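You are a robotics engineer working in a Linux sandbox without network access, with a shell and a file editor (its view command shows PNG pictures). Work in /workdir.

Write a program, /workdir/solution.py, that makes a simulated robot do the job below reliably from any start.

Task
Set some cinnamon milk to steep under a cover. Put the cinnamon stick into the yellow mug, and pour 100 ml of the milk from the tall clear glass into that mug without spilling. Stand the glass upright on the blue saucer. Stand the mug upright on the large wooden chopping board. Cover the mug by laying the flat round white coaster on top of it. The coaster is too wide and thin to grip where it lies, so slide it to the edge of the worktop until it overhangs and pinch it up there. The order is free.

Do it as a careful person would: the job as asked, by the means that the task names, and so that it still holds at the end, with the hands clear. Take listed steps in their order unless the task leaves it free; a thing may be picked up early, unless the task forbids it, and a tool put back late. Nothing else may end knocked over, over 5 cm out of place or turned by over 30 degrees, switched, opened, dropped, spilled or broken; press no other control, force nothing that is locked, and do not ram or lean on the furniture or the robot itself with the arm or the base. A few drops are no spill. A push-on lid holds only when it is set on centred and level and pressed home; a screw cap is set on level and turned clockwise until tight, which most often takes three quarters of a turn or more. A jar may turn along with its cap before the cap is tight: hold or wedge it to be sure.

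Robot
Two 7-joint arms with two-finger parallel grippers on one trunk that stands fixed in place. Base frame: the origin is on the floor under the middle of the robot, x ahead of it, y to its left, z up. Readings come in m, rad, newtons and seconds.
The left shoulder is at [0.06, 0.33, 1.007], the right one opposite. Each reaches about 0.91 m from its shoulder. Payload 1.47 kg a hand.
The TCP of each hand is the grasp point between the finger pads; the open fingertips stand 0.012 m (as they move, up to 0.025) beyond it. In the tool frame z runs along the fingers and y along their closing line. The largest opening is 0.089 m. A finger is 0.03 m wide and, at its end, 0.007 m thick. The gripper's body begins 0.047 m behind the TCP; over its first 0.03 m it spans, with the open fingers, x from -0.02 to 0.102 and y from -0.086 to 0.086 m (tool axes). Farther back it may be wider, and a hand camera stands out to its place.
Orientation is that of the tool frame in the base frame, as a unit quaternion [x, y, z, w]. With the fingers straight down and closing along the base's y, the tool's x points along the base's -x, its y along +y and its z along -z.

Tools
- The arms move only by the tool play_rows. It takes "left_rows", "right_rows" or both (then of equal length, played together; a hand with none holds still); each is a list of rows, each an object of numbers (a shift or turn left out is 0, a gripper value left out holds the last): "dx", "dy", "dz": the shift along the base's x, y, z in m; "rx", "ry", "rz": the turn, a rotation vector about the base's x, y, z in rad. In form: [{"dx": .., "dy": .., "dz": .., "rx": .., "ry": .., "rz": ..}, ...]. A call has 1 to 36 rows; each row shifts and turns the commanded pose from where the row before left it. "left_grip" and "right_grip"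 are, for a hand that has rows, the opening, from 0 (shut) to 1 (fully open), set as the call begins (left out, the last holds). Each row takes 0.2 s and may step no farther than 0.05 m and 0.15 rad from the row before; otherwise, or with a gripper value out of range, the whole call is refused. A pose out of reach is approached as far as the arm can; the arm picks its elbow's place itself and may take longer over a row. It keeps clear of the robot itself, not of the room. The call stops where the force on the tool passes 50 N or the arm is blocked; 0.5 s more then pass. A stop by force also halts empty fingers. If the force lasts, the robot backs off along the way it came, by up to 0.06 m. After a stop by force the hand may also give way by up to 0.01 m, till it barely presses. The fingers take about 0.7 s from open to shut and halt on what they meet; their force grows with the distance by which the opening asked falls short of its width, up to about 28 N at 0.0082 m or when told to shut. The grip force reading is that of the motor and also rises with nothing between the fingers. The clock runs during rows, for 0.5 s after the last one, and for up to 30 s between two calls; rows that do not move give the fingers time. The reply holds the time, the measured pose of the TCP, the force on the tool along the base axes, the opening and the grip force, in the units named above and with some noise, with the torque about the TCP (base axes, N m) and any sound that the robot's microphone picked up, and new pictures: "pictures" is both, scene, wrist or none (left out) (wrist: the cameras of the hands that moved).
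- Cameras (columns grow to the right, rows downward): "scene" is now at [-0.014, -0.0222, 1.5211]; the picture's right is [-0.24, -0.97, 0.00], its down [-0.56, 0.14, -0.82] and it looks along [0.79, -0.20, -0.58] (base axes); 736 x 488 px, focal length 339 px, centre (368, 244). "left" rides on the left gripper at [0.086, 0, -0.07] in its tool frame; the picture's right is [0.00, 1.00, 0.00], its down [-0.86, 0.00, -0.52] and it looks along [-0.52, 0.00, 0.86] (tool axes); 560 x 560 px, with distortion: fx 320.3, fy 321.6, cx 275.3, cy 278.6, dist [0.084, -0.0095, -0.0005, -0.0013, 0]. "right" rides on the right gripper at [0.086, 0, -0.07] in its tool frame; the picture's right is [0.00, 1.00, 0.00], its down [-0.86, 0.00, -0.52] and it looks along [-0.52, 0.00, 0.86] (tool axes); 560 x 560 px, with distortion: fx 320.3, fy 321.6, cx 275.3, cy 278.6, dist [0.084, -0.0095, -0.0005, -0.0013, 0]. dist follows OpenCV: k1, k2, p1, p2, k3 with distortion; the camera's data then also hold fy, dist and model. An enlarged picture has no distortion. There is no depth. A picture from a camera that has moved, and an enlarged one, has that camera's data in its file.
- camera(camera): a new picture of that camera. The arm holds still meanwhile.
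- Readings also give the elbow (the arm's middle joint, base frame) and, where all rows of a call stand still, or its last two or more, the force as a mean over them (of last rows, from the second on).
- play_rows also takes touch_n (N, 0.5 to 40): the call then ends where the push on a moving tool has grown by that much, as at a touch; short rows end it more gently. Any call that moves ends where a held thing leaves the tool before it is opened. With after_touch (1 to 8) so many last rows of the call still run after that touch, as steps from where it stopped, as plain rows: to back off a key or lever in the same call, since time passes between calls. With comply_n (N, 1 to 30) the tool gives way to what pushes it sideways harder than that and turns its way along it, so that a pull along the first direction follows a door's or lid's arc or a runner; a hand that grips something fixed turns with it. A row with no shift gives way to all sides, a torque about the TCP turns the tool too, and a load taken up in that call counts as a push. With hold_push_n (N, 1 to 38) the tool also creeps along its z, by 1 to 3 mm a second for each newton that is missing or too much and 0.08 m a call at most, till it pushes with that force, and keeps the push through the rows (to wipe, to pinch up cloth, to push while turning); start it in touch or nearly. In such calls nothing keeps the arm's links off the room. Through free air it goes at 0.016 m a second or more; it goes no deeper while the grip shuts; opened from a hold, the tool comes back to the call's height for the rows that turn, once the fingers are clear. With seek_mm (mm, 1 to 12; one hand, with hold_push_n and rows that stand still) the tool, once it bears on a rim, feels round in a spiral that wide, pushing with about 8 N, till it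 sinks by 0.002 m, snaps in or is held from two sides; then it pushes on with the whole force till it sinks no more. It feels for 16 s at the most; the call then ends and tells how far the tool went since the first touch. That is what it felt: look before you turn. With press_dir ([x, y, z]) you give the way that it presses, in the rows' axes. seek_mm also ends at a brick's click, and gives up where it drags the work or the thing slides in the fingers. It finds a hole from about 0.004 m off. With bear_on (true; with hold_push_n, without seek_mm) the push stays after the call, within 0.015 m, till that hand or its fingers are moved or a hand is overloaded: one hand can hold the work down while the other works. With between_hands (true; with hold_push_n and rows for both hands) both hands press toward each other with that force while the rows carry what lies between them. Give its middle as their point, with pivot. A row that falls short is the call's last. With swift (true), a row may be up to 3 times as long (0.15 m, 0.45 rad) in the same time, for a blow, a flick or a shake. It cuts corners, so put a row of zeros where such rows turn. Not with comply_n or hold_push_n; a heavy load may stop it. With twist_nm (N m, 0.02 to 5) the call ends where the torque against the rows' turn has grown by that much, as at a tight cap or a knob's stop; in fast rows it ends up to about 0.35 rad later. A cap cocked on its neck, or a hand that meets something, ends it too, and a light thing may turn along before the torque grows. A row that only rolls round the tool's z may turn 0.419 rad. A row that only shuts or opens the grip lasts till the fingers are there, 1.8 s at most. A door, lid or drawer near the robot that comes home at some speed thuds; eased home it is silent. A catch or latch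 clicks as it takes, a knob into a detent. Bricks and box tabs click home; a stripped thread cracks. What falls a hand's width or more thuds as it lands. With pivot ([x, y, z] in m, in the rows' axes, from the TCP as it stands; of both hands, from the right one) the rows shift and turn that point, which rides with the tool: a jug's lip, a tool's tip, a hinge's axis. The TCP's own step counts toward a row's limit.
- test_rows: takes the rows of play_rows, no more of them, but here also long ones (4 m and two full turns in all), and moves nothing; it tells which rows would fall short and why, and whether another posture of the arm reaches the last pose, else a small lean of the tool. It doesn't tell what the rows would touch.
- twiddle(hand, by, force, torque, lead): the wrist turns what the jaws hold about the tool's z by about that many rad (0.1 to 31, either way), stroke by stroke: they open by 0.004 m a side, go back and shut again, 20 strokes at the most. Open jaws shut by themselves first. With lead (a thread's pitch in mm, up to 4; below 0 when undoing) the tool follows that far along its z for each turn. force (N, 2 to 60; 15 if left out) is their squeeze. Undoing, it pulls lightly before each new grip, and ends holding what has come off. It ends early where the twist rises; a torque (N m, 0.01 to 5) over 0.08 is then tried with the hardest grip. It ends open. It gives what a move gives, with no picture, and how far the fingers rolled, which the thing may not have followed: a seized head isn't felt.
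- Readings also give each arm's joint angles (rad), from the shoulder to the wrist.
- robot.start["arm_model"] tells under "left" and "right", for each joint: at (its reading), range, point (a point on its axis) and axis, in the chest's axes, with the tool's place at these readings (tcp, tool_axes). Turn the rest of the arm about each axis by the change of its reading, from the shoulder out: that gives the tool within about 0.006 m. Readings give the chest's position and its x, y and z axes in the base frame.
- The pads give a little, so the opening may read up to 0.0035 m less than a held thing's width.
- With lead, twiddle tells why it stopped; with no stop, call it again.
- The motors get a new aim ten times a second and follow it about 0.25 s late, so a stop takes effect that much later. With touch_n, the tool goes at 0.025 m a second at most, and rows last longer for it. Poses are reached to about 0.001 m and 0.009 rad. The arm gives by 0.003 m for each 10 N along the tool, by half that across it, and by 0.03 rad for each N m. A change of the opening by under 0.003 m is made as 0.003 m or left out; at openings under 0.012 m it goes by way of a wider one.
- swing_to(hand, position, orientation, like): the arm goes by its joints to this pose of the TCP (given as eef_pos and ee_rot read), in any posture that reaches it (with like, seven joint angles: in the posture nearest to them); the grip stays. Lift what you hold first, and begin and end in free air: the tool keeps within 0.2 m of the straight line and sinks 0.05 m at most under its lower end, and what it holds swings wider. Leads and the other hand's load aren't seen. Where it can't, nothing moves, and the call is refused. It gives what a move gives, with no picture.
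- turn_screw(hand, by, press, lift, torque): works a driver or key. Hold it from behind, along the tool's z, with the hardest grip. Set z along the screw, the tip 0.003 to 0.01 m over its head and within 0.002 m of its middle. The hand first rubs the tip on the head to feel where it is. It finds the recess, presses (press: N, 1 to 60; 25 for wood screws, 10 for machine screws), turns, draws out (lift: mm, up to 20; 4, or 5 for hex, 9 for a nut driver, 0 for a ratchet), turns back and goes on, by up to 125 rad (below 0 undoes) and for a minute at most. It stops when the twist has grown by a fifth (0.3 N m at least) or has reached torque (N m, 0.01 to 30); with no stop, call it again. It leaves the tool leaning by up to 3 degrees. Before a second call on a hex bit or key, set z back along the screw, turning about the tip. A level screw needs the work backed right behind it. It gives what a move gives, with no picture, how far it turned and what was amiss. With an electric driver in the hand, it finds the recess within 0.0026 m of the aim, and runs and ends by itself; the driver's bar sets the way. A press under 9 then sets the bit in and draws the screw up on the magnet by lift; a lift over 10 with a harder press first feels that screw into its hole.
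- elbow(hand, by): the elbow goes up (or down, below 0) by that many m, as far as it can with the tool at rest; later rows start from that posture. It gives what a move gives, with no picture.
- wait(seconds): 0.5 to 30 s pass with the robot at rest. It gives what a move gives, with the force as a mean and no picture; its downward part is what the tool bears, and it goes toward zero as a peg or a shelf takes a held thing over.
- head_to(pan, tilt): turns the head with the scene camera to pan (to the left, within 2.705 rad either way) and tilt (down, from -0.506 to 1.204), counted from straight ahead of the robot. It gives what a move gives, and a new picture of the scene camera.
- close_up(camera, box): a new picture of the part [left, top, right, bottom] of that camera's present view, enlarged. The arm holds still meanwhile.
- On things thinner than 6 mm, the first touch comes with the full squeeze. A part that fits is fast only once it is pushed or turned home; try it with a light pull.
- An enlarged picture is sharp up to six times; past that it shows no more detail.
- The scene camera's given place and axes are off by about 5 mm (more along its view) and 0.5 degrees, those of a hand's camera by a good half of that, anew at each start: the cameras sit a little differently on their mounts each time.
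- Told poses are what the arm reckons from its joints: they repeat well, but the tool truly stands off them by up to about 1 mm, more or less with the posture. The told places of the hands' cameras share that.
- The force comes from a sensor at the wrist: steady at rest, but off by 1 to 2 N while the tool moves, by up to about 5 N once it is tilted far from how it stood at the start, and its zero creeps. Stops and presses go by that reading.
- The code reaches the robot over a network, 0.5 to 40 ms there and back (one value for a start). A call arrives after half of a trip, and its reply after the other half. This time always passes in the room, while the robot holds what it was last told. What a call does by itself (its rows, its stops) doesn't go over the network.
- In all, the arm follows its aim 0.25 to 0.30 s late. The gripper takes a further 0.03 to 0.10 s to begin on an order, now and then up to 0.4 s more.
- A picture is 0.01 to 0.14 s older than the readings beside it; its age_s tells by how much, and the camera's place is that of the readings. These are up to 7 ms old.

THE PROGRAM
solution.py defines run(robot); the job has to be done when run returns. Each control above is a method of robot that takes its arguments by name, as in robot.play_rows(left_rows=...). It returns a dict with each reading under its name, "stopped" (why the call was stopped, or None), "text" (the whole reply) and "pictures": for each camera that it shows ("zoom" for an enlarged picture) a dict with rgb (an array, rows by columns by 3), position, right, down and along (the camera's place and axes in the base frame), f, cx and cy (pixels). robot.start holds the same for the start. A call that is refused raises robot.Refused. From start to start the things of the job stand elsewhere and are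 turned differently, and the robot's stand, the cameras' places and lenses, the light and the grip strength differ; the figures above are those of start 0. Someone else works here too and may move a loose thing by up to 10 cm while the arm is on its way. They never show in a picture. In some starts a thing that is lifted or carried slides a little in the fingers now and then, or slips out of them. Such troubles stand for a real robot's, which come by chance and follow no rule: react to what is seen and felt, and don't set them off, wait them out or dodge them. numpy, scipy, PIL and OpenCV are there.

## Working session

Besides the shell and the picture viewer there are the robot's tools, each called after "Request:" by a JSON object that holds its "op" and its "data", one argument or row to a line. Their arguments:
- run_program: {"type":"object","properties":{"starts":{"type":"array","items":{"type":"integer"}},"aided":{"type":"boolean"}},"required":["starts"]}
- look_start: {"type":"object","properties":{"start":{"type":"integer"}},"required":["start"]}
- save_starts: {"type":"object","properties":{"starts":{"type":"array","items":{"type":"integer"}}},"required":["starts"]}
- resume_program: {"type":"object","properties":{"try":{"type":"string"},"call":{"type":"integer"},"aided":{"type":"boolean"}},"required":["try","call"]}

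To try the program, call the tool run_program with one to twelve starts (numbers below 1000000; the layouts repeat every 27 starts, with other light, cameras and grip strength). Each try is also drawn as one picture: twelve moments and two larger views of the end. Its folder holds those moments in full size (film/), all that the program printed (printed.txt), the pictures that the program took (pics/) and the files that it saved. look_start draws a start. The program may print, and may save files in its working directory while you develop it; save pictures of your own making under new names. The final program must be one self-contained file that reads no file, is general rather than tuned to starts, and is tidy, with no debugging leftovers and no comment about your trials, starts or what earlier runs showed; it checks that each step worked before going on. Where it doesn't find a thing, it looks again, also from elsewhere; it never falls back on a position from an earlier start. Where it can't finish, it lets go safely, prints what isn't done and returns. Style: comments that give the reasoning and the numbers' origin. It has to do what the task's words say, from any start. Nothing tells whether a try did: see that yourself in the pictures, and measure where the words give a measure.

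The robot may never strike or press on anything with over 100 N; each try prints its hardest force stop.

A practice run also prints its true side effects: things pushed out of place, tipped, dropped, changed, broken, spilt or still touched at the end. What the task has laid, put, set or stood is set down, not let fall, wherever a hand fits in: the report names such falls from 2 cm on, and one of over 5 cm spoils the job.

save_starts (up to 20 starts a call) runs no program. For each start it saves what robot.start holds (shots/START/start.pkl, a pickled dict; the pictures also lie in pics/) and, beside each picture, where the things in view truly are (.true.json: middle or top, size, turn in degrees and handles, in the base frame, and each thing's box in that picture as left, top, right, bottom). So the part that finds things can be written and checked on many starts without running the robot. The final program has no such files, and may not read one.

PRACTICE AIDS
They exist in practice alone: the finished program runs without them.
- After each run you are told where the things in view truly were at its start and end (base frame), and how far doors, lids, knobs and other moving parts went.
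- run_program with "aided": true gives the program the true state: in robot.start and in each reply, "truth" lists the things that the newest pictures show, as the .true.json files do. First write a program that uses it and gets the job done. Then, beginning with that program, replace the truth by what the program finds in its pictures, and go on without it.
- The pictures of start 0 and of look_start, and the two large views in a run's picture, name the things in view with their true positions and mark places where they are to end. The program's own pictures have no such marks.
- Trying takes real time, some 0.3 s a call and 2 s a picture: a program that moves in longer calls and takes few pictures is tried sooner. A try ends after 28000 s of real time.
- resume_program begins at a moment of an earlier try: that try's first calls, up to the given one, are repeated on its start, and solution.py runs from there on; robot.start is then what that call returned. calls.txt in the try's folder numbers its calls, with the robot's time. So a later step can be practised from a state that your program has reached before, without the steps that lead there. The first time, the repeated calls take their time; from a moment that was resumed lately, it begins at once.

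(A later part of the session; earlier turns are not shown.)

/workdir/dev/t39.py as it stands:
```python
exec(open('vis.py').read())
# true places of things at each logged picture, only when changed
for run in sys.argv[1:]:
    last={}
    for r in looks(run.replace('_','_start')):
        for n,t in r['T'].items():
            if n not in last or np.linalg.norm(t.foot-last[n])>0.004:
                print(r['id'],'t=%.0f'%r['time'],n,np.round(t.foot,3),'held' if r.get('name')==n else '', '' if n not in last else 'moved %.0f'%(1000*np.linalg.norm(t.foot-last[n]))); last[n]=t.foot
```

```bash
cd /workdir; cat src/g_job.py
```

```text
# ---------------------------------------------------------------------------------------------
# The job
# ---------------------------------------------------------------------------------------------

# What a hand holds, with the choices that have been made for it.
Held = namedtuple("Held", "name hand choice")

UNDONE = {"mug": "the mug is not on the board", "milk": "the milk is not poured",
          "glass": "the glass is not on the saucer", "stick": "the stick is not in the mug",
          "coaster": "the mug is not covered"}


class Job:
    def __init__(self, robot):
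        self.body = Body(robot)
        self.eyes = Eyes(self.body)
        self.scene = self.eyes.scene
        self.moves = Moves(self.scene, self.body.arms)
        self.busy = set(HANDS)      # the arms that are not parked
        self.held = None
        self.tried = []             # the orientations in which the present step has been begun
        self.stick_let_go = False   # whether the stick has been let go inside the mug

    # ----- getting about -----

    def planner(self, hand, leeway=0.0, **further):
        arms, other = self.body.arms, HANDS[1 - HANDS.index(hand)]
        resting = robot_obstacles(arms, hand, parked(arms[other], other, self.scene))
        return Planner(hand, arms[hand], {**self.scene.obstacles(), **resting, **further}, leeway)

    def plans(self, stages, breadth, hands=HANDS):
        """Plans for a whole step, by either arm from any posture, best first."""
        return sorted((plan for hand in hands for plan in
                       self.planner(hand).search(stages, self.body.joints(hand), {}, True, breadth)),
                      key=lambda plan: plan.cost)

    def onward(self, hand, stages, choice):
        """The legs and choices of the next stage, such that the later ones can follow from it."""
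        # A fresh look may put a thing a few millimetres nearer to the hand than it was planned for.
        for breadth, leeway in ((20, 0.0), (120, 0.0), (120, 0.005)):
            plans = self.planner(hand, leeway).search(stages, self.body.joints(hand), choice, False, breadth)
            if plans:
                return plans[0].stages[0]
        raise Trouble(f"the {hand} arm has no clear way on from where it is")

    def way_to(self, hand, joints):
        """Postures through which an arm can swing clear to the given one, or None."""
        start, rest = self.body.joints(hand), parked(self.body.arms[hand], hand, self.scene)
        # Besides the straight way: with the shoulder raised halfway, folded, and by the parked posture.
        vias = [(start + joints) / 2 - (0, lift, 0, 0, 0, 0, 0) for lift in (0.3, 0.6, 0.9)]
        vias += [np.r_[(start[0] + joints[0]) / 2, rest[1:]], rest]
        # Things may be moved unseen, so a way higher than the tallest of them comes first.
        for planner in (self.planner(hand, unseen=self.scene.slab(0.0, 2.0, TOP + GLASS_HEIGHT)),
                        self.planner(hand)):
            for way in [[joints]] + [[via, joints] for via in vias]:
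                if all(planner.swing_clearance(a, b[None], OPEN)[0] > 0.015
                       for a, b in zip([start] + way, way)):
                    return way
        return None

    def park(self, hands=HANDS):
        for hand in hands:
            if hand in self.busy:
                rest = parked(self.body.arms[hand], hand, self.scene)
                for posture in self.way_to(hand, rest) or [rest]:
                    self.body.swing(hand, posture)
                self.busy.discard(hand)

    def begin(self, stages, hands=HANDS):
        """Swing the best-placed arm to where a step begins, with the other one parked."""
        for breadth in (30, 150):
            for plan in self.plans(stages, breadth, hands):
                way = self.way_to(plan.hand, plan.first)
                if way:
                    self.park([hand for hand in HANDS if hand != plan.hand])
                    self.busy.add(plan.hand)
                    self.body.grip(plan.hand, plan.stages[0][0][0].width)
                    for posture in way:
                        self.body.swing(plan.hand, posture)
                    trace("begin", plan.hand, plan.cost, plan.first, len(way))
                    return plan.hand
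        raise NoWay("neither arm has a clear way")

    # ----- looking about -----

    def look_out(self, point, wanted=(), hands=HANDS):
        """Look down at a point with a hand's camera. Returns the names of the things that show."""
        try:
            return self.eyes.look_round(self.begin([partial(self.moves.look_out, point)], hands), wanted)
        except NoWay:
            return set()

    def survey(self):
        """Find everything afresh: with the head, then from close above, then along the whole worktop."""
        scene = self.scene
        self.park()
        glimpsed = self.eyes.survey()
        wanted = set(FINDERS) - ({"stick"} if scene.spiced else set())
        # Over the open worktop each hand's camera also gets a clear sight of its own fingers.
        for hand in HANDS:
            for depth in (0.28, 0.36):
                if not self.eyes.calibrated(hand):
                    wanted -= self.look_out(scene.spot(scene.middle, depth), wanted, [hand])
        for name in FINDERS:
            if name in wanted and name in scene.things:
                wanted -= self.look_out(scene.things[name].foot, wanted)
        for aside in (0.15, -0.15, 0.42, -0.42):
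            for depth in (0.12, 0.32):
                if wanted:
                    wanted -= self.look_out(scene.spot(scene.middle + aside, depth), wanted)
        scene.missing = wanted - glimpsed - ({"mug"} if scene.covered() else set())
        # A stick that was let go in the mug and lies nowhere else is hidden by the mug's wall.
        if "stick" in scene.missing and self.stick_let_go:
            scene.spice()

    def find(self, hand, name):
        """Look at a thing that has to be there. Returns by how much its place has changed."""
        change = self.eyes.look_at(hand, name)
        if change is None:
            raise Trouble(f"the {name} is not where it was")
        return change

    def moved(self, hand, name):
        """Whether what the held thing is brought to has moved; the hand may well hide it."""
        return (self.eyes.look_at(hand, name, (self.held.name, self.held.choice["grip"])) or 0.0) > 0.02

    # ----- taking hold -----

    def reach(self, name, stages):
        """Do a step's first stage, which ends just before a thing, and see that it is still there."""
        stages = [partial(self.moves.afresh, list(self.tried), stages[0])] + stages[1:]
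        hand = self.begin(stages)
        self.tried.append(self.body.pose(hand)[1])
        self.eyes.look_round(hand)
        for _ in range(3):
            legs, choice = self.onward(hand, stages, {})
            self.body.move(hand, legs)
            if self.find(hand, name) < 0.02:
                return hand, choice
        raise Trouble(f"the {name} does not stay where it is seen")

    def close_on(self, hand, name, choice):
        # The full squeeze comes 0.0082 under a thing's width. Asking for no less than that keeps
        # the jaws from shoving the thing about, should it slip from between them.
        found = self.body.grip(hand, WIDTHS[name] - 0.011)
        trace("grip", name, found, self.body.readings[hand + "_finger_force"])
        if abs(found - WIDTHS[name] + 0.001) > 0.0045:
            raise Trouble(f"the jaws shut to {found:.3f} m, which is not the {name}")
        self.held = Held(name, hand, choice)
        self.body.trail = [self.body.shifted(hand, 0)]

    def still_held(self):
        name, hand, _ = self.held
        if abs(self.body.width(hand) - WIDTHS[name] + 0.001) > 0.0045:
            self.held = None
            raise Trouble(f"the {name} has slipped out of the fingers")

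    def let_go(self, hand, opening):
        self.body.grip(hand, opening)
        self.held = None

    # ----- the mug and the glass -----

    def regard(self, hand, name, choice):
        """See how the held vessel sits in the fingers now."""
        self.still_held()
        seen = self.eyes.seat(hand, name, choice["grip"])
        grip, (place, frame) = seen or choice["grip"], self.body.pose(hand)
        choice = {**choice, "grip": grip, "seen": bool(seen), "foot": place + frame @ grip.foot,
                  "azimuth": bearing(frame @ grip.frame[:, 0])}
        self.held = Held(name, hand, choice)
        return choice

    def secure(self, hand, name, choice):
        """As regard, but a vessel that has slid far is not taken any further."""
        choice = self.regard(hand, name, choice)
        slide, twist = slip(choice["first grip"], choice["grip"])
        if not choice["seen"] or slide > 0.016 or twist > 7 * DEG:
            raise Trouble(f"the {name} has slid in the fingers")
        return choice

    def gauge(self, hand):
        """Measure the milk in the glass before the hand, from higher up if need be."""
        for _ in range(3):
            if self.eyes.gauge(hand):
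                return True
            self.body.move(hand, [self.body.shifted(hand, UP * 0.02)])
        return False

    def pick_vessel(self, name, later):
        take = partial(self.moves.take_vessel, name)
        hand, choice = self.reach(name, [partial(self.moves.reach_vessel, name), take] + later)
        if name == "glass" and not self.gauge(hand) and self.scene.milk is None:
            raise Trouble("the milk's surface does not show")
        (before, around), choice = self.onward(hand, [take] + later, choice)
        self.body.move(hand, [before])
        if self.body.feel(hand, [around], 6.0):
            raise Trouble(f"the fingers met something on their way round the {name}")
        self.body.move(hand, [around])
        self.close_on(hand, name, choice)
        choice = self.regard(hand, name, choice)
        choice["first grip"] = choice["grip"]
        self.body.move(hand, [self.body.shifted(hand, UP * 0.02)], CAREFUL)
        return hand, self.secure(hand, name, choice)

    def convey(self, hand, name, stages, choice, check):
        """Carry a vessel through a stage, all but its last leg, and stop to look at any jolt.

        A vessel that slips lands and drags, which changes the force by about its weight, 3 N.
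        """
        for _ in range(6):
            legs, planned = self.onward(hand, stages, choice)
            jolted = self.body.feel(hand, legs[:-1], 2.8)
            trace("convey", name, jolted, self.body.readings["time_s"], self.body.readings[hand + "_force"], self.body.readings[hand + "_finger_force"])
            if not jolted:
                return check(hand, name, planned), planned["foot"]
            self.body.call("wait", seconds=1.0)
            choice = check(hand, name, choice)
        raise Trouble(f"the {name} keeps meeting something")

    def stand(self, hand, name, spot, choice):
        """Lower the held vessel onto a spot, let go, withdraw, and see that it stands there."""
        axes = turn(UP * choice["azimuth"])
        over, under = (carrying(choice["grip"], spot + UP * rise, axes, 0) for rise in (0.012, -0.012))
        self.body.feel(hand, [over], 2.8)
        if not self.body.feel(hand, [under], 2.5, 0.0015):
            raise Trouble(f"the {name} met nothing to stand on")
        # The ground is met within 0.003 of the reckoned height; the saucer's rim is 0.013 over its well.
        if self.body.pose(hand)[0][2] > over.place[2] - 0.005:
            self.body.move(hand, [self.body.shifted(hand, UP * 0.01)], CAREFUL)
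            raise Trouble(f"the {name} met something on its way down")
        trace("stood", name, self.body.pose(hand)[0] - under.place - UP * 0.012, self.body.readings[hand + "_force"])
        self.eyes.expect(name, Thing(spot, choice["azimuth"] + choice["handle"]))
        self.let_go(hand, OPEN)
        legs, _ = self.onward(hand, [partial(self.moves.leave_vessel, name)],
                              {**choice, "leg": self.body.shifted(hand, 0)})
        self.body.move(hand, legs[:1], CAREFUL)
        self.body.move(hand, [self.body.shifted(hand, UP * 0.04)])
        self.find(hand, name)
        if name == "glass":
            self.gauge(hand)
        self.body.move(hand, legs[1:])

    def put_stages(self, name, spots):
        return [partial(self.moves.put_vessel, name, spots), partial(self.moves.leave_vessel, name)]

    def deliver(self, hand, name, spots, base, choice):
        """Take the held vessel to the best of the spots on a base, which may have been moved meanwhile."""
        for _ in range(3):
            choice, aim = self.convey(hand, name, self.put_stages(name, spots()), choice, self.secure)
            if not self.moved(hand, base):
                spot = min((spot for spot, _ in spots()), key=lambda spot: flat(spot - aim))
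                return self.stand(hand, name, spot, choice)
        raise Trouble(f"the {base} does not stay where it is seen")

    def mug_to_board(self):
        hand, choice = self.pick_vessel("mug", self.put_stages("mug", self.moves.board_spots()))
        self.deliver(hand, "mug", self.moves.board_spots, "board", choice)

    def glass_to_saucer(self):
        hand, choice = self.pick_vessel("glass", self.put_stages("glass", self.moves.saucer_spots()))
        self.deliver(hand, "glass", self.moves.saucer_spots, "saucer", choice)

    # ----- pouring -----

    def tilt(self, hand, choice):
        return np.arccos(min(1.0, (self.body.pose(hand)[1] @ choice["grip"].frame)[2, 2]))

    def tip(self, hand, choice, end, knee=MOST_TILT):
        """Turn the glass about its lip: 12 degrees a second, but 3.5 beyond a knee, where milk runs."""
        start = self.tilt(hand, choice)
        tilts = np.r_[np.arange(0.0, knee, 2.5 * DEG), np.arange(knee, MOST_TILT, 0.7 * DEG)]
        tilts = tilts[(tilts > min(start, end)) & (tilts < max(start, end))]
        # Going back is done twice as fast, which cuts the stream off cleanly.
        tilts = np.r_[tilts if end > start else tilts[::-2], end]
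        self.body.move(hand, [self.moves.tipped(choice, tilt) for tilt in tilts], CAREFUL, eased=False)

    def pour(self, hand, choice):
        """Tip the glass until what is to stay in it stands level with its lip."""
        scene = self.scene
        keep = max(scene.filled - DOSE, 0.0)
        knee, end = tilt_that_keeps(scene.milk) - 9 * DEG, tilt_that_keeps(keep)
        try:
            # A last look before any milk runs. A glass that has slid may also have turned by more
            # than can be seen, and too much milk cannot be taken back, so it is gripped anew.
            self.tip(hand, choice, knee, knee)
            if slip(choice["first grip"], self.regard(hand, "glass", choice)["grip"])[0] > 0.003:
                raise Trouble("the glass has slid in the fingers")
            if self.moved(hand, "mug"):
                raise Trouble("the mug is no longer under the glass's lip")
            # A degree is 6 ml and the arm misses by up to half a degree; a short last move makes that up.
            self.tip(hand, choice, end - 1.5 * DEG, knee)
            trace("tilt", (end - 1.5 * DEG) / DEG, self.tilt(hand, choice) / DEG)
            self.tip(hand, choice, end, knee)
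            self.body.call("wait", seconds=4.0)
            trace("tilt", end / DEG, self.tilt(hand, choice) / DEG, "keep", keep, "slant", choice["slant"] / DEG)
            self.still_held()
            scene.milk = keep
        finally:
            self.tip(hand, choice, 0.0, knee)

    def pour_milk(self):
        """Pour and stand the glass on the saucer. Its gauging there tells whether more has to follow."""
        later = [self.moves.bring_glass, self.moves.tip_glass]
        later += self.put_stages("glass", self.moves.saucer_spots())
        hand, choice = self.pick_vessel("glass", later)
        if not self.scene.poured():
            for _ in range(3):
                choice, _ = self.convey(hand, "glass", later, choice, self.secure)
                if not self.moved(hand, "mug"):
                    break
            else:
                raise Trouble("the mug does not stay where it is seen")
            self.pour(hand, choice)
            choice = self.secure(hand, "glass", choice)
        self.deliver(hand, "glass", self.moves.saucer_spots, "saucer", choice)

    # ----- the stick -----

    def stick_to_mug(self):
        stages = [self.moves.reach_stick, self.moves.take_stick, self.moves.bring_stick, self.moves.put_stick]
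        hand, choice = self.reach("stick", stages)
        (over, down, lifted, raised), choice = self.onward(hand, stages[1:], choice)
        self.body.move(hand, [over, down._replace(place=down.place + UP * 0.008)])
        if not self.body.feel(hand, [down._replace(place=down.place - UP * 0.006)], 3.0, 0.0012):
            raise Trouble("the fingertips did not meet the worktop beside the stick")
        trace("stick touch", self.body.pose(hand)[0] - down.place, self.body.readings[hand + "_force"])
        self.body.move(hand, [self.body.shifted(hand, UP * 0.0015)])
        self.close_on(hand, "stick", choice)
        self.body.move(hand, [lifted, raised])
        for _ in range(3):
            self.still_held()
            legs, choice = self.onward(hand, stages[2:], choice)
            self.body.move(hand, legs)
            self.still_held()
            if not self.moved(hand, "mug"):
                break
        else:
            raise Trouble("the mug does not stay where it is seen")
        (over, inside, out, high), choice = self.onward(hand, stages[3:], choice)
        self.body.move(hand, [over])
        touched = self.body.feel(hand, [inside], 2.5)
        trace("stick in", touched, self.body.pose(hand)[0] - inside.place, self.body.readings[hand + "_force"])
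        if touched and self.body.pose(hand)[0][2] > inside.place[2] + 0.025:
            raise Trouble("the stick met something on its way into the mug")
        self.let_go(hand, STICK_WIDTH + 0.007)
        self.stick_let_go = True
        del self.scene.things["stick"]
        self.body.move(hand, [out], CAREFUL)
        self.eyes.look_round(hand)
        self.body.move(hand, [high])
        if not self.scene.spiced:
            self.look_out(self.scene.things["mug"].foot)
        if not self.scene.spiced:
            raise Trouble("the stick does not show in the mug")

    # ----- the coaster -----

    def cover_stages(self):
        return [self.moves.reach_overhang, self.moves.pinch_coaster, self.moves.bring_coaster,
                self.moves.lay_coaster]

    def overhang_places(self):
        """Places along the edge from which the coaster can be pinched and laid on, with their costs."""
        scene, coaster, places = self.scene, self.scene.things["coaster"], []
        for aside in (0.0, 0.04, -0.04, 0.09, -0.09, 0.15, -0.15):
            along = coaster.foot @ scene.leftward + aside
            scene.things["coaster"] = Thing(scene.spot(along, OVERHANG_DEPTH), 0.0)
            places += [(along, plan.cost + 4 * abs(aside)) for plan in self.plans(self.cover_stages(), 12)[:1]]
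        scene.things["coaster"] = coaster
        return places

    def overhangs(self):
        """Whether the lower finger has 0.008 of room between the worktop and where it is to pinch."""
        return self.scene.covered() or self.scene.depth(self.scene.things["coaster"].foot) < PINCH_RADIUS - 0.008

    def slide_coaster(self):
        stages = [self.moves.reach_coaster, partial(self.moves.slide_coaster, self.overhang_places())]
        hand, choice = self.reach("coaster", stages)
        (over, down, drawn, off, high), choice = self.onward(hand, stages[1:], choice)
        self.body.move(hand, [over])
        if not self.body.feel(hand, [down._replace(place=down.place - UP * 0.004)], 3.0, 0.0012):
            raise Trouble("the fingertips did not meet the coaster")
        trace("press", self.body.pose(hand)[0] - down.place, self.body.readings[hand + "_force"])
        # The rubber tips grip the coaster better than it grips the worktop, at any push.
        slide = self.body.shifted(hand, at_height(drawn.place - down.place, 0.0))
        stopped = self.body.play(hand, self.body.steps_through(hand, [slide], (0.01, 0.1), True),
                                 hold_push_n=6.0, press_dir=[0, 0, -1])
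        trace("drawn", stopped, self.body.pose(hand)[0] - drawn.place, self.body.readings[hand + "_force"])
        self.eyes.expect("coaster", Thing(choice["foot"], 0.0))
        self.body.move(hand, [self.body.shifted(hand, off.place - drawn.place), high])
        self.look_out(choice["foot"] + self.scene.inward * 0.03)

    def cover_mug(self):
        stages = self.cover_stages()
        hand, choice = self.reach("coaster", stages)
        if not self.overhangs():
            raise Trouble("the coaster no longer overhangs")
        (before, around, lifted), choice = self.onward(hand, stages[1:], choice)
        self.body.move(hand, [before])
        if self.body.feel(hand, [around], 3.0, 0.004):
            raise Trouble("the fingers met something on their way round the coaster")
        self.body.move(hand, [around])
        self.close_on(hand, "coaster", choice)
        self.body.move(hand, [lifted], CAREFUL)
        for _ in range(3):
            self.still_held()
            place, frame = self.body.pose(hand)
            legs, choice = self.onward(hand, stages[2:], {**choice, "foot": place + frame @ choice["grip"].foot})
            self.body.move(hand, legs, CAREFUL)
            self.still_held()
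            if not self.moved(hand, "mug"):
                break
        else:
            raise Trouble("the mug does not stay where it is seen")
        (over, laid, back, high), choice = self.onward(hand, stages[3:], choice)
        self.body.move(hand, [over], CAREFUL)
        touched = self.body.feel(hand, [laid._replace(place=laid.place - UP * 0.004)], 2.0, 0.0012)
        trace("laid", touched, self.body.pose(hand)[0] - laid.place, self.body.readings[hand + "_force"])
        if not touched:
            raise Trouble("the coaster did not meet the mug's rim")
        self.let_go(hand, 0.025)
        self.eyes.expect("coaster", Thing(self.scene.things["mug"].foot + UP * MUG_HEIGHT, 0.0))
        self.body.move(hand, [back], CAREFUL)
        self.body.move(hand, [high])

    # ----- the whole -----

    def put_down(self, passed_over):
        """Stand a held vessel on one of the nearest free spots; take the stick or the coaster back."""
        self.still_held()
        name, hand, choice = self.held
        if name in SIDE_GRIPS:
            choice = self.regard(hand, name, choice)
            stages = self.put_stages(name, self.scene.free_spots(name, choice["foot"])[passed_over:])
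            choice, spot = self.convey(hand, name, stages, choice, self.regard)
            self.stand(hand, name, spot, choice)
        else:
            origin, *trail = self.body.trail
            self.body.move(hand, trail[::-1] + [origin._replace(place=origin.place + UP * 0.015)], CAREFUL)
            self.body.feel(hand, [origin], 2.5, 0.0015)
            self.let_go(hand, PINCH_OPENING)

    def clear_hands(self):
        """Put down what is held, then take the hands back and up, out of whatever they may be round."""
        for attempt in range(4):
            try:
                if self.held and attempt:
                    self.body.move(self.held.hand, [self.body.shifted(self.held.hand, UP * 0.03)], CAREFUL)
                if self.held:
                    self.put_down(attempt)
            except Trouble as trouble:
                print(f"Trouble: {trouble}.")
        if self.held:
            self.body.feel(self.held.hand, [self.body.shifted(self.held.hand, -UP * 0.3)], 3.0, 0.003)
            self.let_go(self.held.hand, OPEN)
        for hand in self.busy:
            place, frame = self.body.pose(hand)
            if place[2] < HIGH - 0.02:
                wide = self.body.width(hand) > 0.05
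                self.body.grip(hand, OPEN if wide else max(self.body.width(hand), 0.025))
                # Level fingers may lie under something; steep ones have nothing over them.
                back = place + (UP * 0.01 - at_height(frame[:, 2], 0) * STAND_OFF if wide or frame[2, 2] > -0.2
                                else UP * 0.05)
                self.body.move(hand, [Leg(back, frame, OPEN), self.moves.overhead(hand, back, frame, OPEN)], CAREFUL)

    def lacks(self):
        """The parts of the job that do not hold, as far as is known."""
        scene, things = self.scene, self.scene.things

        def on(upper, lower, reach):
            return scene.knows(upper, lower) and flat(things[upper].foot - things[lower].foot) < reach

        # The saucer's well and the coaster's brim leave the glass and the mug 0.015 and 0.025 of play.
        holds = {"mug": scene.knows("mug", "board") and scene.on_board(things["mug"].foot, MUG_RADIUS + 0.03),
                 "milk": scene.poured(), "glass": on("glass", "saucer", 0.014), "stick": scene.spiced,
                 "coaster": on("coaster", "mug", 0.015)}
        return {part for part in holds if not holds[part]}

    def next_steps(self):
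        """The steps that may come next, best first; a later one may clear the way for an earlier."""
        scene, lacks = self.scene, self.lacks()
        is_open = scene.knows("mug") and not scene.covered()
        overhangs = scene.knows("coaster") and self.overhangs()
        can_place = is_open and scene.knows("board")
        # As a last resort, a mug that was pushed aside on the board goes back to where it is handiest.
        astray = can_place and all(flat(spot - scene.things["mug"].foot) > 0.02
                                   for spot, _ in self.moves.board_spots())
        steps = ((self.mug_to_board, "mug" in lacks and can_place),
                 (self.stick_to_mug, "stick" in lacks and is_open and scene.knows("stick")),
                 (self.pour_milk, "milk" in lacks and is_open and scene.knows("glass", "saucer")),
                 (self.glass_to_saucer, "glass" in lacks and scene.knows("glass", "saucer")),
                 (self.cover_mug, lacks == {"coaster"} and overhangs),
                 (self.slide_coaster, is_open and scene.knows("coaster")
                  and (lacks == {"coaster"} or not overhangs)),
                 (self.mug_to_board, "mug" not in lacks and astray))
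        return [step for step, due in steps if due]

    def advance(self):
        """Do the first step for which there is a way. Returns whether there was one."""
        for step in self.next_steps():
            try:
                trace("STEP", step.__name__, self.body.readings["time_s"])
                step()
                self.tried.clear()
                return True
            except NoWay:
                trace("NOWAY")
                continue
        return False

    def work(self):
        """One round: look at everything, then go on from step to step. Returns whether any was done."""
        self.clear_hands()
        self.survey()
        steps = 0
        while steps < 8 and self.advance():
            steps += 1
        return steps > 0

    def do(self):
        """Work in rounds until a fresh look leaves nothing to do; a trouble only ends its round."""
        for _ in range(16):
            try:
                if not self.work():
                    break
            except Trouble as trouble:
                print(f"Trouble: {trouble}.")
                trace("TROUBLE", trouble, self.body.readings["time_s"])
        try:
            self.clear_hands()
            self.park()
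        except Trouble as trouble:
            print(f"Trouble: {trouble}.")
        if self.lacks():
            print("Not done: " + "; ".join(UNDONE[part] for part in UNDONE if part in self.lacks()) + ".")
        else:
            print(f"Done: {self.scene.filled - self.scene.milk:.0f} ml of milk steep under the coaster.")


def run(robot):
    try:
        job = Job(robot)
    except Trouble as trouble:
        print(f"Nothing is done: {trouble}.")
    else:
        job.do()
```

```bash
cd /workdir; cat src/e4_eyes.py src/f_body.py
```

```text
# ---------------------------------------------------------------------------------------------
# Looking
# ---------------------------------------------------------------------------------------------

# "doubt" is how far off the place that was seen may be.
Sighting = namedtuple("Sighting", "thing score doubt")


class Eyes:
    """Takes pictures and keeps the scene up to date with them."""

    def __init__(self, body):
        self.body, self.mounts, self.doubts = body, {}, {}
        self.shifts = {hand: (0.0, np.zeros(3)) for hand in HANDS}     # best fit so far, its shift
        pictures = body.readings["pictures"]
        for hand in HANDS:
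            place, frame = body.pose(hand)
            self.mounts[hand] = {axis: pictures[hand][axis] @ frame for axis in ("right", "down", "along")}
            self.mounts[hand]["position"] = (pictures[hand]["position"] - place) @ frame
        self.scene = self.find_worktop(pictures["scene"])

    def find_worktop(self, picture):
        """The head sees the worktop's white front face, so the outline is that face's lower edge."""
        for pan in (0.0, 0.7, -0.7, None):
            facing, edge, length = front_edge(View(picture), TOP - TOP_THICKNESS,
                                              Patch((0.5, 0.0), 0.0, (0.5, 0.9), 0.005),
                                              np.arange(-70, 71) * DEG)
            trace("edge", facing / DEG, edge, length)
            if length > 0.3:
                return Scene(facing, edge)
            if pan is not None:
                picture = self.body.call("head_to", pan=pan, tilt=0.8)["pictures"]["scene"]
        raise Trouble("the worktop's edge is not to be seen")

    # ----- taking pictures -----

    def calibrated(self, hand):
        return self.shifts[hand][0] > 0.5

    def hand_views(self, hand):
        """A new picture of a hand's camera, as views in the base's frame and in the tool's."""
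        picture, width = self.body.picture(hand), self.body.width(hand)
        mounted = {**picture, **self.mounts[hand]}
        if width > OPEN - 0.002 and self.shifts[hand][0] < 0.7:
            shift, fit = camera_shift(View(mounted))
            trace("shift", hand, shift, fit)
            if fit > max(self.shifts[hand][0], 0.4):
                self.shifts[hand] = fit, shift
        view, near = View(picture, self.shifts[hand][1]), View(mounted, self.shifts[hand][1])
        # The gripper's white body fills the picture from 37 degrees under its middle.
        near.clear[int(near.centre[1] + near.focal[1] * np.tan(37 * DEG)):] = 0
        view.clear = near.clear.copy()
        for side in (-1, 1):
            view.clear *= 1 - near.silhouette(np.array(
                [(x, side * (width / 2 + out), fingertip(width) + z) for x in (-0.017, 0.017)
                 for out, z in ((0.0, 0.001), (0.008, 0.001), (0.0, -0.07), (0.035, -0.07))]))
        view.error = (0.001 if self.calibrated(hand) else 0.005), 0.006
        return view, near

    def head_views(self, patch):
        """The head's picture toward a patch of the worktop, whole and enlarged."""
        way = patch.middle + UP * TOP - HEAD
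        tilt = min(np.arctan2(-way[2], flat(way)), 1.2)
        whole = View(self.body.call("head_to", pan=bearing(way), tilt=tilt)["pictures"]["scene"])
        # In the whole picture the robot's white arms would pass for the worktop.
        for hand, arm in self.body.arms.items():
            place, _, points, axes = arm.forward(self.body.joints(hand)[None])
            centres, radii = arm_spheres(arm, points, axes)
            chain = np.vstack([points[0, :6], place])
            whole.hide(spheres(centres[0, 3:], radii[3:] + 0.01))
            whole.hide(spheres(np.linspace(chain[:-1], chain[1:], 5), 0.07))
        pixels = whole.project(patch.points[::5, ::5] + UP * (TOP + 0.04)).reshape(-1, 2)
        box = np.clip([pixels.min(0), pixels.max(0)], 0, whole.rgb.shape[1::-1]).astype(int)
        enlarged = self.body.call("close_up", camera="scene", box=box.ravel().tolist())["pictures"]["zoom"]
        return whole, View(enlarged)

    # ----- reading them -----

    def handicap(self, view, name, patch, z):
        """What is taken off a thing's score in each cell of a patch, if it is to rest at a height."""
        scene = self.scene
        # Nothing rests with its middle before the edge, or could be reached 0.52 behind it.
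        ruled_out = np.abs(patch.points @ scene.inward - scene.edge - 0.255) > 0.265
        ruled_out |= ~scene.within_ends(patch.points, -0.02) | (scene.ground(name, patch.points) != z)
        # The mouth of the mug or the glass passes for a wider ring that lies further down.
        for other in ("mug", "glass"):
            if name in ("coaster", "glass") and name != other and scene.knows(other) and z < TOP + 0.05:
                ray = scene.things[other].foot + UP * FINDERS[other].height - view.position
                ghost = view.position + ray * (z + FINDERS[name].height - view.position[2]) / ray[2]
                ruled_out |= flat(patch.points - ghost) < 0.02
        if name not in scene.things:
            return 1.0 * ruled_out
        return ruled_out + 0.08 * ramp(flat(patch.points - scene.things[name].foot), 0, 0.1)

    def sight(self, view, name, middle, half_sizes, finder=None):
        """The best candidate for a thing on a patch of the worktop, or None if there is none to believe."""
        scene, finder = self.scene, finder or FINDERS[name]
        patch, known = Patch(middle, scene.facing, half_sizes, finder.cell), scene.things.get(name)
        (place, yaw, score), z = max(
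            ((finder.find(view, patch, z, self.handicap(view, name, patch, z), known and known.yaw), z)
             for z in np.unique(scene.ground(name, patch.points))), key=lambda found: found[0][2])
        way = at_height(place, z + finder.height) - view.position
        distance = np.linalg.norm(way)
        doubt = (view.error[0] + view.error[1] * distance) * distance / max(-way[2], 1e-3)
        trace("  sight", name, score, doubt, place, z)
        if score < finder.least:
            return None
        unmoved = known and flat(place - known.foot) < finder.slack
        return Sighting(known if unmoved else Thing(at_height(place, z), yaw), score, doubt)

    def sight_near(self, view, name, finder=None):
        """Someone may have moved a thing by 0.10 since it was last seen."""
        reach = 0.11 + (0.25 if name == "board" else 0.08)
        return self.sight(view, name, self.scene.things[name].foot, (reach, reach), finder)

    def adopt(self, name, sighting):
        """Take a sighting over, unless it only agrees with a much sharper one. Returns the change."""
        known, doubt = self.scene.things.get(name), self.doubts.get(name, 1.0)
        change = flat(sighting.thing.foot - known.foot) if known else 1.0
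        self.scene.missing.discard(name)
        if sighting.doubt > 1.5 * doubt and change < 1.5 * (sighting.doubt + doubt):
            return 0.0
        self.scene.things[name], self.doubts[name] = sighting.thing, sighting.doubt
        return change

    def expect(self, name, thing):
        """Note where the robot itself has put a thing, until a look tells better."""
        self.scene.things[name], self.doubts[name] = thing, 0.01

    def take_in(self, view, names, anywhere=()):
        """Update the things that clearly show in a hand's view, and return their names.

        Those listed as "anywhere" are looked for all over the view, the others near their places.
        """
        scene, seen = self.scene, set()
        for name in names:
            if name in anywhere:
                aim = view.position + view.axes[2] * (TOP - view.position[2]) / view.axes[2, 2]
                sighting = self.sight(view, name, aim + scene.inward * (0.24 - scene.depth(aim)),
                                      (0.45, 0.6) if name == "board" else (0.33, 0.4))
            elif view.shows(view.project(scene.things[name].foot[None] + UP * FINDERS[name].height)):
                sighting = self.sight_near(view, name)
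            else:
                continue
            excess = sighting.score - FINDERS[name].least if sighting else 0.0
            if excess < 0.08 or sighting.doubt > 0.02 or name == "board" and corners_in(view, sighting.thing) < 3:
                continue
            # A thing that is partly hidden scores less, and its place may be off by 0.017.
            self.adopt(name, sighting._replace(doubt=sighting.doubt + 0.012 * ramp(excess, 0.4, 0.15)))
            seen.add(name)
        if "mug" in seen and stick_shows_in(view, scene.things["mug"].foot):
            scene.spice()
            seen.add("stick")
        if "coaster" in seen and scene.covered():
            seen |= {"mug"}
        return seen

    def refine_edge(self, view, near):
        """From over the worktop, its outline is the top's own edge, and sharper than the head saw it."""
        scene = self.scene
        if scene.depth(view.position) > 0.02:
            patch = Patch(near - scene.inward * scene.depth(near), scene.facing, (0.03, 0.22), 0.002)
            _, edge, length = front_edge(view, TOP, patch, [scene.facing])
            trace("  edge", edge, length)
            if length > 0.06:
                scene.edge = edge

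    # ----- what the job asks for -----

    def survey(self):
        """Look along the whole worktop with the head. Returns the names of the things that are seen."""
        scene, seen = self.scene, set()
        tiles = [scene.spot(along, 0.22) for along in (-0.6, -0.2, 0.2, 0.6)]
        views = [self.head_views(Patch(tile, scene.facing, (0.28, 0.29), 0.01)) for tile in tiles]
        scene.middle = worktop_middle([whole for whole, _ in views],
                                      Patch(scene.spot(0.0, 0.0), scene.facing, (0.045, 1.2), 0.01))
        trace("middle", scene.middle)
        for name in FINDERS:
            sightings = [self.sight(whole, name, scene.spot(scene.middle, 0.25), (0.3, TOP_WIDTH / 2))
                         if name == "board" else self.sight(enlarged, name, tile, (0.3, 0.3))
                         for tile, (whole, enlarged) in zip(tiles, views)]
            if any(sightings) and not (name == "stick" and scene.spiced):
                self.adopt(name, max(filter(None, sightings), key=lambda sighting: sighting.score))
                seen.add(name)
        return seen

    def look_round(self, hand, wanted=()):
        """Take in all that an empty hand's camera shows; the wanted things may be anywhere."""
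        view, _ = self.hand_views(hand)
        return self.take_in(view, [name for name in FINDERS if name in wanted or name in self.scene.things], wanted)

    def hide_held(self, view, near, hand, name, grip):
        """Leave out what is behind the held mug or the milk, and trust less what is behind glass."""
        def behind(radius, heights):
            ring = circle(radius, 0.0, 16)
            hull = np.vstack([ring, ring + np.outer(np.broadcast_to(heights, 16), UP)])
            return near.silhouette(hull @ grip.frame.T + grip.foot)

        if name == "mug":
            view.clear *= 1 - behind(MUG_RADIUS, MUG_HEIGHT)
        elif name == "glass":
            # The milk stays level as the glass tips; 0.008 allows for 20 ml more than is reckoned.
            up = (self.body.pose(hand)[1] @ grip.frame)[2]
            levels = level_of(self.scene.milk) + 0.008 - circle(GLASS_BORE[0], 0.0, 16) @ up / up[2]
            view.clear *= 1 - behind(GLASS_BORE[1], np.clip(levels, 0.0, GLASS_HEIGHT))
            view.clear *= 1 - 0.3 * behind(GLASS_RADIUS + 0.001, GLASS_HEIGHT)

    def look_at(self, hand, name, held=None):
        """Look for a thing near its place, with the head if the hand's camera does not show it.

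        Returns by how much its place has changed, or None if neither camera shows it. "held" is
        the name of what the hand holds and the grip on it.
        """
        scene, finder = self.scene, PAST_HELD.get((held and held[0], name), FINDERS[name])
        view, near = self.hand_views(hand)
        if held:
            self.hide_held(view, near, hand, *held)
        sighting = self.sight_near(view, name, finder)
        if not sighting:
            foot, reach = scene.things[name].foot, 0.36 if name == "board" else 0.19
            sighting = self.sight_near(self.head_views(Patch(foot, 0.0, (reach, reach), 0.01))[1], name)
        change = sighting and self.adopt(name, sighting)
        if name == "coaster":
            self.refine_edge(view, scene.things[name].foot)
        if not held:
            self.take_in(view, [other for other in FINDERS if other != name and other in scene.things])
            if name == "mug" and stick_shows_in(view, scene.things["mug"].foot):
                scene.spice()
        return change

    def gauge(self, hand):
        """Measure the milk in the glass that stands before a hand. Returns whether it showed."""
        scene = self.scene
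        volume, match = milk_in_glass(self.hand_views(hand)[0], scene.things["glass"].foot)
        trace("gauge", volume, match)
        # The milk's edge matches by 0.55 or more, other lines in the glass by 0.45 at most.
        if match > 0.48:
            scene.filled, scene.milk = scene.filled or volume, volume
        return match > 0.48

    def seat(self, hand, name, grip):
        """How a held vessel sits in the fingers, or None if its rim does not show."""
        seated, share = seat_in_fingers(self.hand_views(hand)[1], name, grip)
        trace("  seat", name, share, (seated.foot - grip.foot) @ grip.frame, turn_between(grip.frame, seated.frame)[1] / DEG)
        return seated if share > 0.3 else None
# ---------------------------------------------------------------------------------------------
# Driving the robot
# ---------------------------------------------------------------------------------------------

# The most that a row of 0.2 s shifts and turns; the robot allows 0.05 m and 0.15 rad.
BRISK, CAREFUL = (0.04, 0.14), (0.022, 0.08)


class Body:
    """The robot's controls, with its newest readings kept."""

    def __init__(self, robot):
        self.robot, self.readings = robot, robot.start
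        self.arms = {hand: Arm(robot.start, hand) for hand in HANDS}
        self.trail = []             # the legs gone through since a thing was last gripped

    def call(self, control, **arguments):
        try:
            reply = getattr(self.robot, control)(**arguments)
        except self.robot.Refused as refusal:
            raise Trouble(f"{control} was refused: {refusal}") from refusal
        if "left_eef_pos" in reply:
            self.readings = reply
        return reply

    def pose(self, hand):
        return (np.array(self.readings[hand + "_eef_pos"]),
                Rotation.from_quat(self.readings[hand + "_ee_rot"]).as_matrix())

    def joints(self, hand):
        return np.array(self.readings[hand + "_joint angles"])

    def width(self, hand):
        return self.readings[hand + "_gripper_width"]

    def play(self, hand, steps, **extras):
        """Play rows of (shift, turn), 36 to a call. Returns why they stopped, or None."""
        rows = [dict(zip(("dx", "dy", "dz", "rx", "ry", "rz"), map(float, step))) for step in steps]
        for first in range(0, len(rows), 36):
            reply = self.call("play_rows", **{hand + "_rows": rows[first:first + 36]}, **extras)
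            if reply["stopped"]:
                return reply["stopped"]
        return None

    def steps_through(self, hand, legs, pace, eased):
        place, frame = self.pose(hand)
        steps = []
        for leg in legs:
            whole = np.r_[leg.place - place, turn_between(frame, leg.frame)]
            size = max(np.linalg.norm(whole[:3]) / pace[0], np.linalg.norm(whole[3:]) / pace[1])
            # An eased leg follows half a cosine, whose top speed is pi / 2 times its mean.
            marks = np.linspace(0, 1, int(size * (np.pi / 2 if eased else 1)) + 2)
            steps += list(np.outer(np.diff((1 - np.cos(np.pi * marks)) / 2 if eased else marks), whole))
            place, frame = leg.place, leg.frame
        return steps

    def move(self, hand, legs, pace=BRISK, eased=True):
        """Go through the legs and make sure of having arrived."""
        # The arm trails its aim by 0.3 s, so a still row lets the last reading catch up.
        stopped = self.play(hand, self.steps_through(hand, legs, pace, eased) + [np.zeros(6)])
        place, frame = self.pose(hand)
        if stopped:
            raise Trouble(f"the {hand} arm was stopped: {stopped}")
        if (np.linalg.norm(place - legs[-1].place) > 0.006
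                or np.linalg.norm(turn_between(frame, legs[-1].frame)) > 3 * DEG):
            raise Trouble(f"the {hand} arm fell short")
        self.trail += legs

    def feel(self, hand, legs, force, step=0.005):
        """Creep through the legs until the force on the tool changes. Returns whether it did."""
        stopped = self.play(hand, self.steps_through(hand, legs, (step, 0.04), False), touch_n=force)
        if stopped and "as much as was asked" not in stopped:
            raise Trouble(f"the {hand} arm was stopped: {stopped}")
        return bool(stopped)

    def shifted(self, hand, shift):
        place, frame = self.pose(hand)
        return Leg(place + shift, frame, self.width(hand))

    def grip(self, hand, opening):
        """Set the jaws and return their width once they have come to rest."""
        self.play(hand, np.zeros((5, 6)), **{hand + "_grip": float(np.clip(opening / OPEN, 0, 1))})
        return self.width(hand)

    def swing(self, hand, joints, stride=1.4):
        """Go to a posture, in strides short enough that the robot keeps to the line that was checked."""
        start = self.joints(hand)
        for posture in np.linspace(start, joints, int(np.abs(joints - start).max() / stride) + 2)[1:]:
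            place, frame, _, _ = self.arms[hand].forward(posture[None])
            try:
                reply = self.call("swing_to", hand=hand, position=place[0].tolist(), like=posture.tolist(),
                                  orientation=Rotation.from_matrix(frame[0]).as_quat().tolist())
            except Trouble:
                # The robot refuses a stride on which the tool would stray far from a straight line.
                if stride < 0.4:
                    raise
                return self.swing(hand, joints, stride / 2)
            if reply["stopped"]:
                raise Trouble(f"the {hand} arm was stopped: {reply['stopped']}")

    def picture(self, camera):
        return self.call("camera", camera=camera)["pictures"][camera]
```

```bash
cd /workdir; ls runs/031_start6; cat runs/031_start6/printed.txt | tail -30; grep -v "^  sight\|^PIC\|^shift" runs/031_start6/trace.txt; tail -30 runs/031_start6/calls.txt
```

```text
calls.txt
film
film.png
looks.pkl
pics
printed.txt
solution.py
trace.txt
    ~~~~^^
  File "solution.py", line 2009, in mug_to_board
    self.deliver(hand, "mug", self.moves.board_spots, "board", choice)
    ~~~~~~~~~~~~^^^^^^^^^^^^^^^^^^^^^^^^^^^^^^^^^^^^^^^^^^^^^^^^^^^^^^
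  File "solution.py", line 2001, in deliver
    choice, aim = self.convey(hand, name, self.put_stages(name, spots()), choice, self.secure)
                  ~~~~~~~~~~~^^^^^^^^^^^^^^^^^^^^^^^^^^^^^^^^^^^^^^^^^^^^^^^^^^^^^^^^^^^^^^^^^
  File "solution.py", line 1969, in convey
    choice = check(hand, name, choice)
  File "solution.py", line 1927, in secure
    choice = self.regard(hand, name, choice)
  File "solution.py", line 1918, in regard
    seen = self.eyes.seat(hand, name, choice["grip"])
  File "solution.py", line 1643, in seat
    seated, share = seat_in_fingers(self.hand_views(hand)[1], name, grip)
                    ~~~~~~~~~~~~~~~^^^^^^^^^^^^^^^^^^^^^^^^^^^^^^^^^^^^^^
  File "solution.py", line 1345, in seat_in_fingers
    best, share = max((snap(view, channel, rim, start, 20) for start in starts), key=lambda fit: fit[1])
                  ~~~^^^^^^^^^^^^^^^^^^^^^^^^^^^^^^^^^^^^^^^^^^^^^^^^^^^^^^^^^^^^^^^^^^^^^^^^^^^^^^^^^^^
  File "solution.py", line 1345, in <genexpr>
    best, share = max((snap(view, channel, rim, start, 20) for start in starts), key=lambda fit: fit[1])
                       ~~~~^^^^^^^^^^^^^^^^^^^^^^^^^^^^^^^
  File "solution.py", line 1296, in snap
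    best = least_squares(lambda trial: weights * misses(trial), best, loss="cauchy", f_scale=reach / 3, x_scale="jac").x
           ~~~~~~~~~~~~~^^^^^^^^^^^^^^^^^^^^^^^^^^^^^^^^^^^^^^^^^^^^^^^^^^^^^^^^^^^^^^^^^^^^^^^^^^^^^^^^^^^^^^^^^^^^^^
    return func(*args, **kwargs)
    raise ValueError("Residuals are not finite in the initial point.")
ValueError: Residuals are not finite in the initial point.
edge -45.0 0.4654 0.391
middle 0.38
begin left 0.0475 [ 0.1801  0.5482  0.6932  1.2721 -0.6325  0.503   0.3531] 1
begin right 0.1088 [-1.0951 -0.0583  0.8293  1.8168  0.9947  0.9038 -1.3355] 1
begin left 0.0541 [ 0.6322  0.7831  0.9702  1.0291 -0.966   0.6806  0.4249] 1
begin left 0.0831 [ 0.6089  0.2215  0.1727  1.5169 -0.9454  0.8836  1.2489] 1
begin right 0.0783 [-0.8337  0.5446  1.2794  1.5534 -1.0153  0.554   0.607 ] 1
begin right 0.0986 [ 1.1592 -1.3473 -0.4545  2.5841 -1.1325  1.1481  0.8178] 1
begin right 0.0339 [ 1.0497 -0.9086 -0.806   2.2948 -1.264   0.8139  0.844 ] 1
begin left 0.0485 [-0.3113  0.5216  0.6852  1.3077 -0.6121  0.4867  0.3497] 1
begin right 2.0005 [ 0.1702  0.8776  0.2369  0.6221 -0.2492  0.6964  0.0816] 1
begin left 0.0906 [ 0.1912  0.4106  0.9178  1.4616  0.4359  0.7094 -0.9869] 1
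STEP mug_to_board 97.1
begin right 3.5536 [ 0.0807 -0.3721 -0.1012  2.3158 -1.9833  0.3927  2.0527] 1
grip mug 0.0783 25.3
  seat mug 1.0 [ 0.0025  0.0001 -0.0018] -0.6645
  seat mug 1.0 [-0.0002  0.      0.0002] -0.0807
convey mug True 122.6 [-1.6, 0.5, 0.2] 0.1
42 77.8 s play_rows
43 80.5 s swing_to
44 80.5 s camera
45 83.6 s swing_to
46 85.2 s play_rows
47 87.2 s swing_to
48 89.1 s swing_to
49 89.1 s camera
50 91.4 s swing_to
51 93.5 s swing_to
52 95.1 s play_rows
53 97.1 s swing_to
54 97.2 s camera
55 100.0 s swing_to
56 101.6 s play_rows
57 103.5 s swing_to
58 106.3 s swing_to
59 106.3 s camera
60 111.0 s play_rows
61 111.0 s camera
62 112.4 s play_rows
63 116.6 s play_rows
64 117.6 s play_rows
65 119.4 s play_rows
66 119.4 s camera
67 120.7 s play_rows
68 120.8 s camera
69 122.6 s play_rows
70 124.1 s wait
71 124.1 s camera
```

```bash
cd /workdir/dev; cat t34.py; ls ../runs/031_start6/pics | tail -8; ls ../runs/031_start6/film; python t39.py 031_6 | tail -20
```

```text
exec(open('vis.py').read())
want=sys.argv[2:]; ims={}
for run in sorted({w.split(':')[0] for w in want}):
    for r in looks(run.replace('_','_start')):
        if r['id'] in want: ims[r['id']]=r['pic']['rgb']
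sheet([ims[w] for w in want],int(sys.argv[1]),400,labels=want)
076_right.json
076_right.png
083_right.json
083_right.png
085_right.json
085_right.png
088_right.json
088_right.png
00_0s.png
01_13s.png
02_16s.png
03_24s.png
04_37s.png
05_49s.png
06_60s.png
07_74s.png
08_87s.png
09_100s.png
10_112s.png
11_124s.png
031_6:1 t=13 stick [ 0.711 -0.286  0.91 ]  
031_6:1 t=13 mug [ 0.68  -0.397  0.91 ]  
031_6:1 t=13 glass [ 0.814 -0.016  0.91 ]  
031_6:1 t=13 saucer [ 0.755 -0.172  0.91 ]  
031_6:1 t=13 board [ 0.446 -0.566  0.91 ]  
031_6:1 t=13 coaster [ 0.568 -0.231  0.91 ]  
031_6:22 t=121 mug [ 0.679 -0.398  0.929] held moved 19
031_6:23 t=124 mug [ 0.666 -0.389  0.91 ] held moved 25
```

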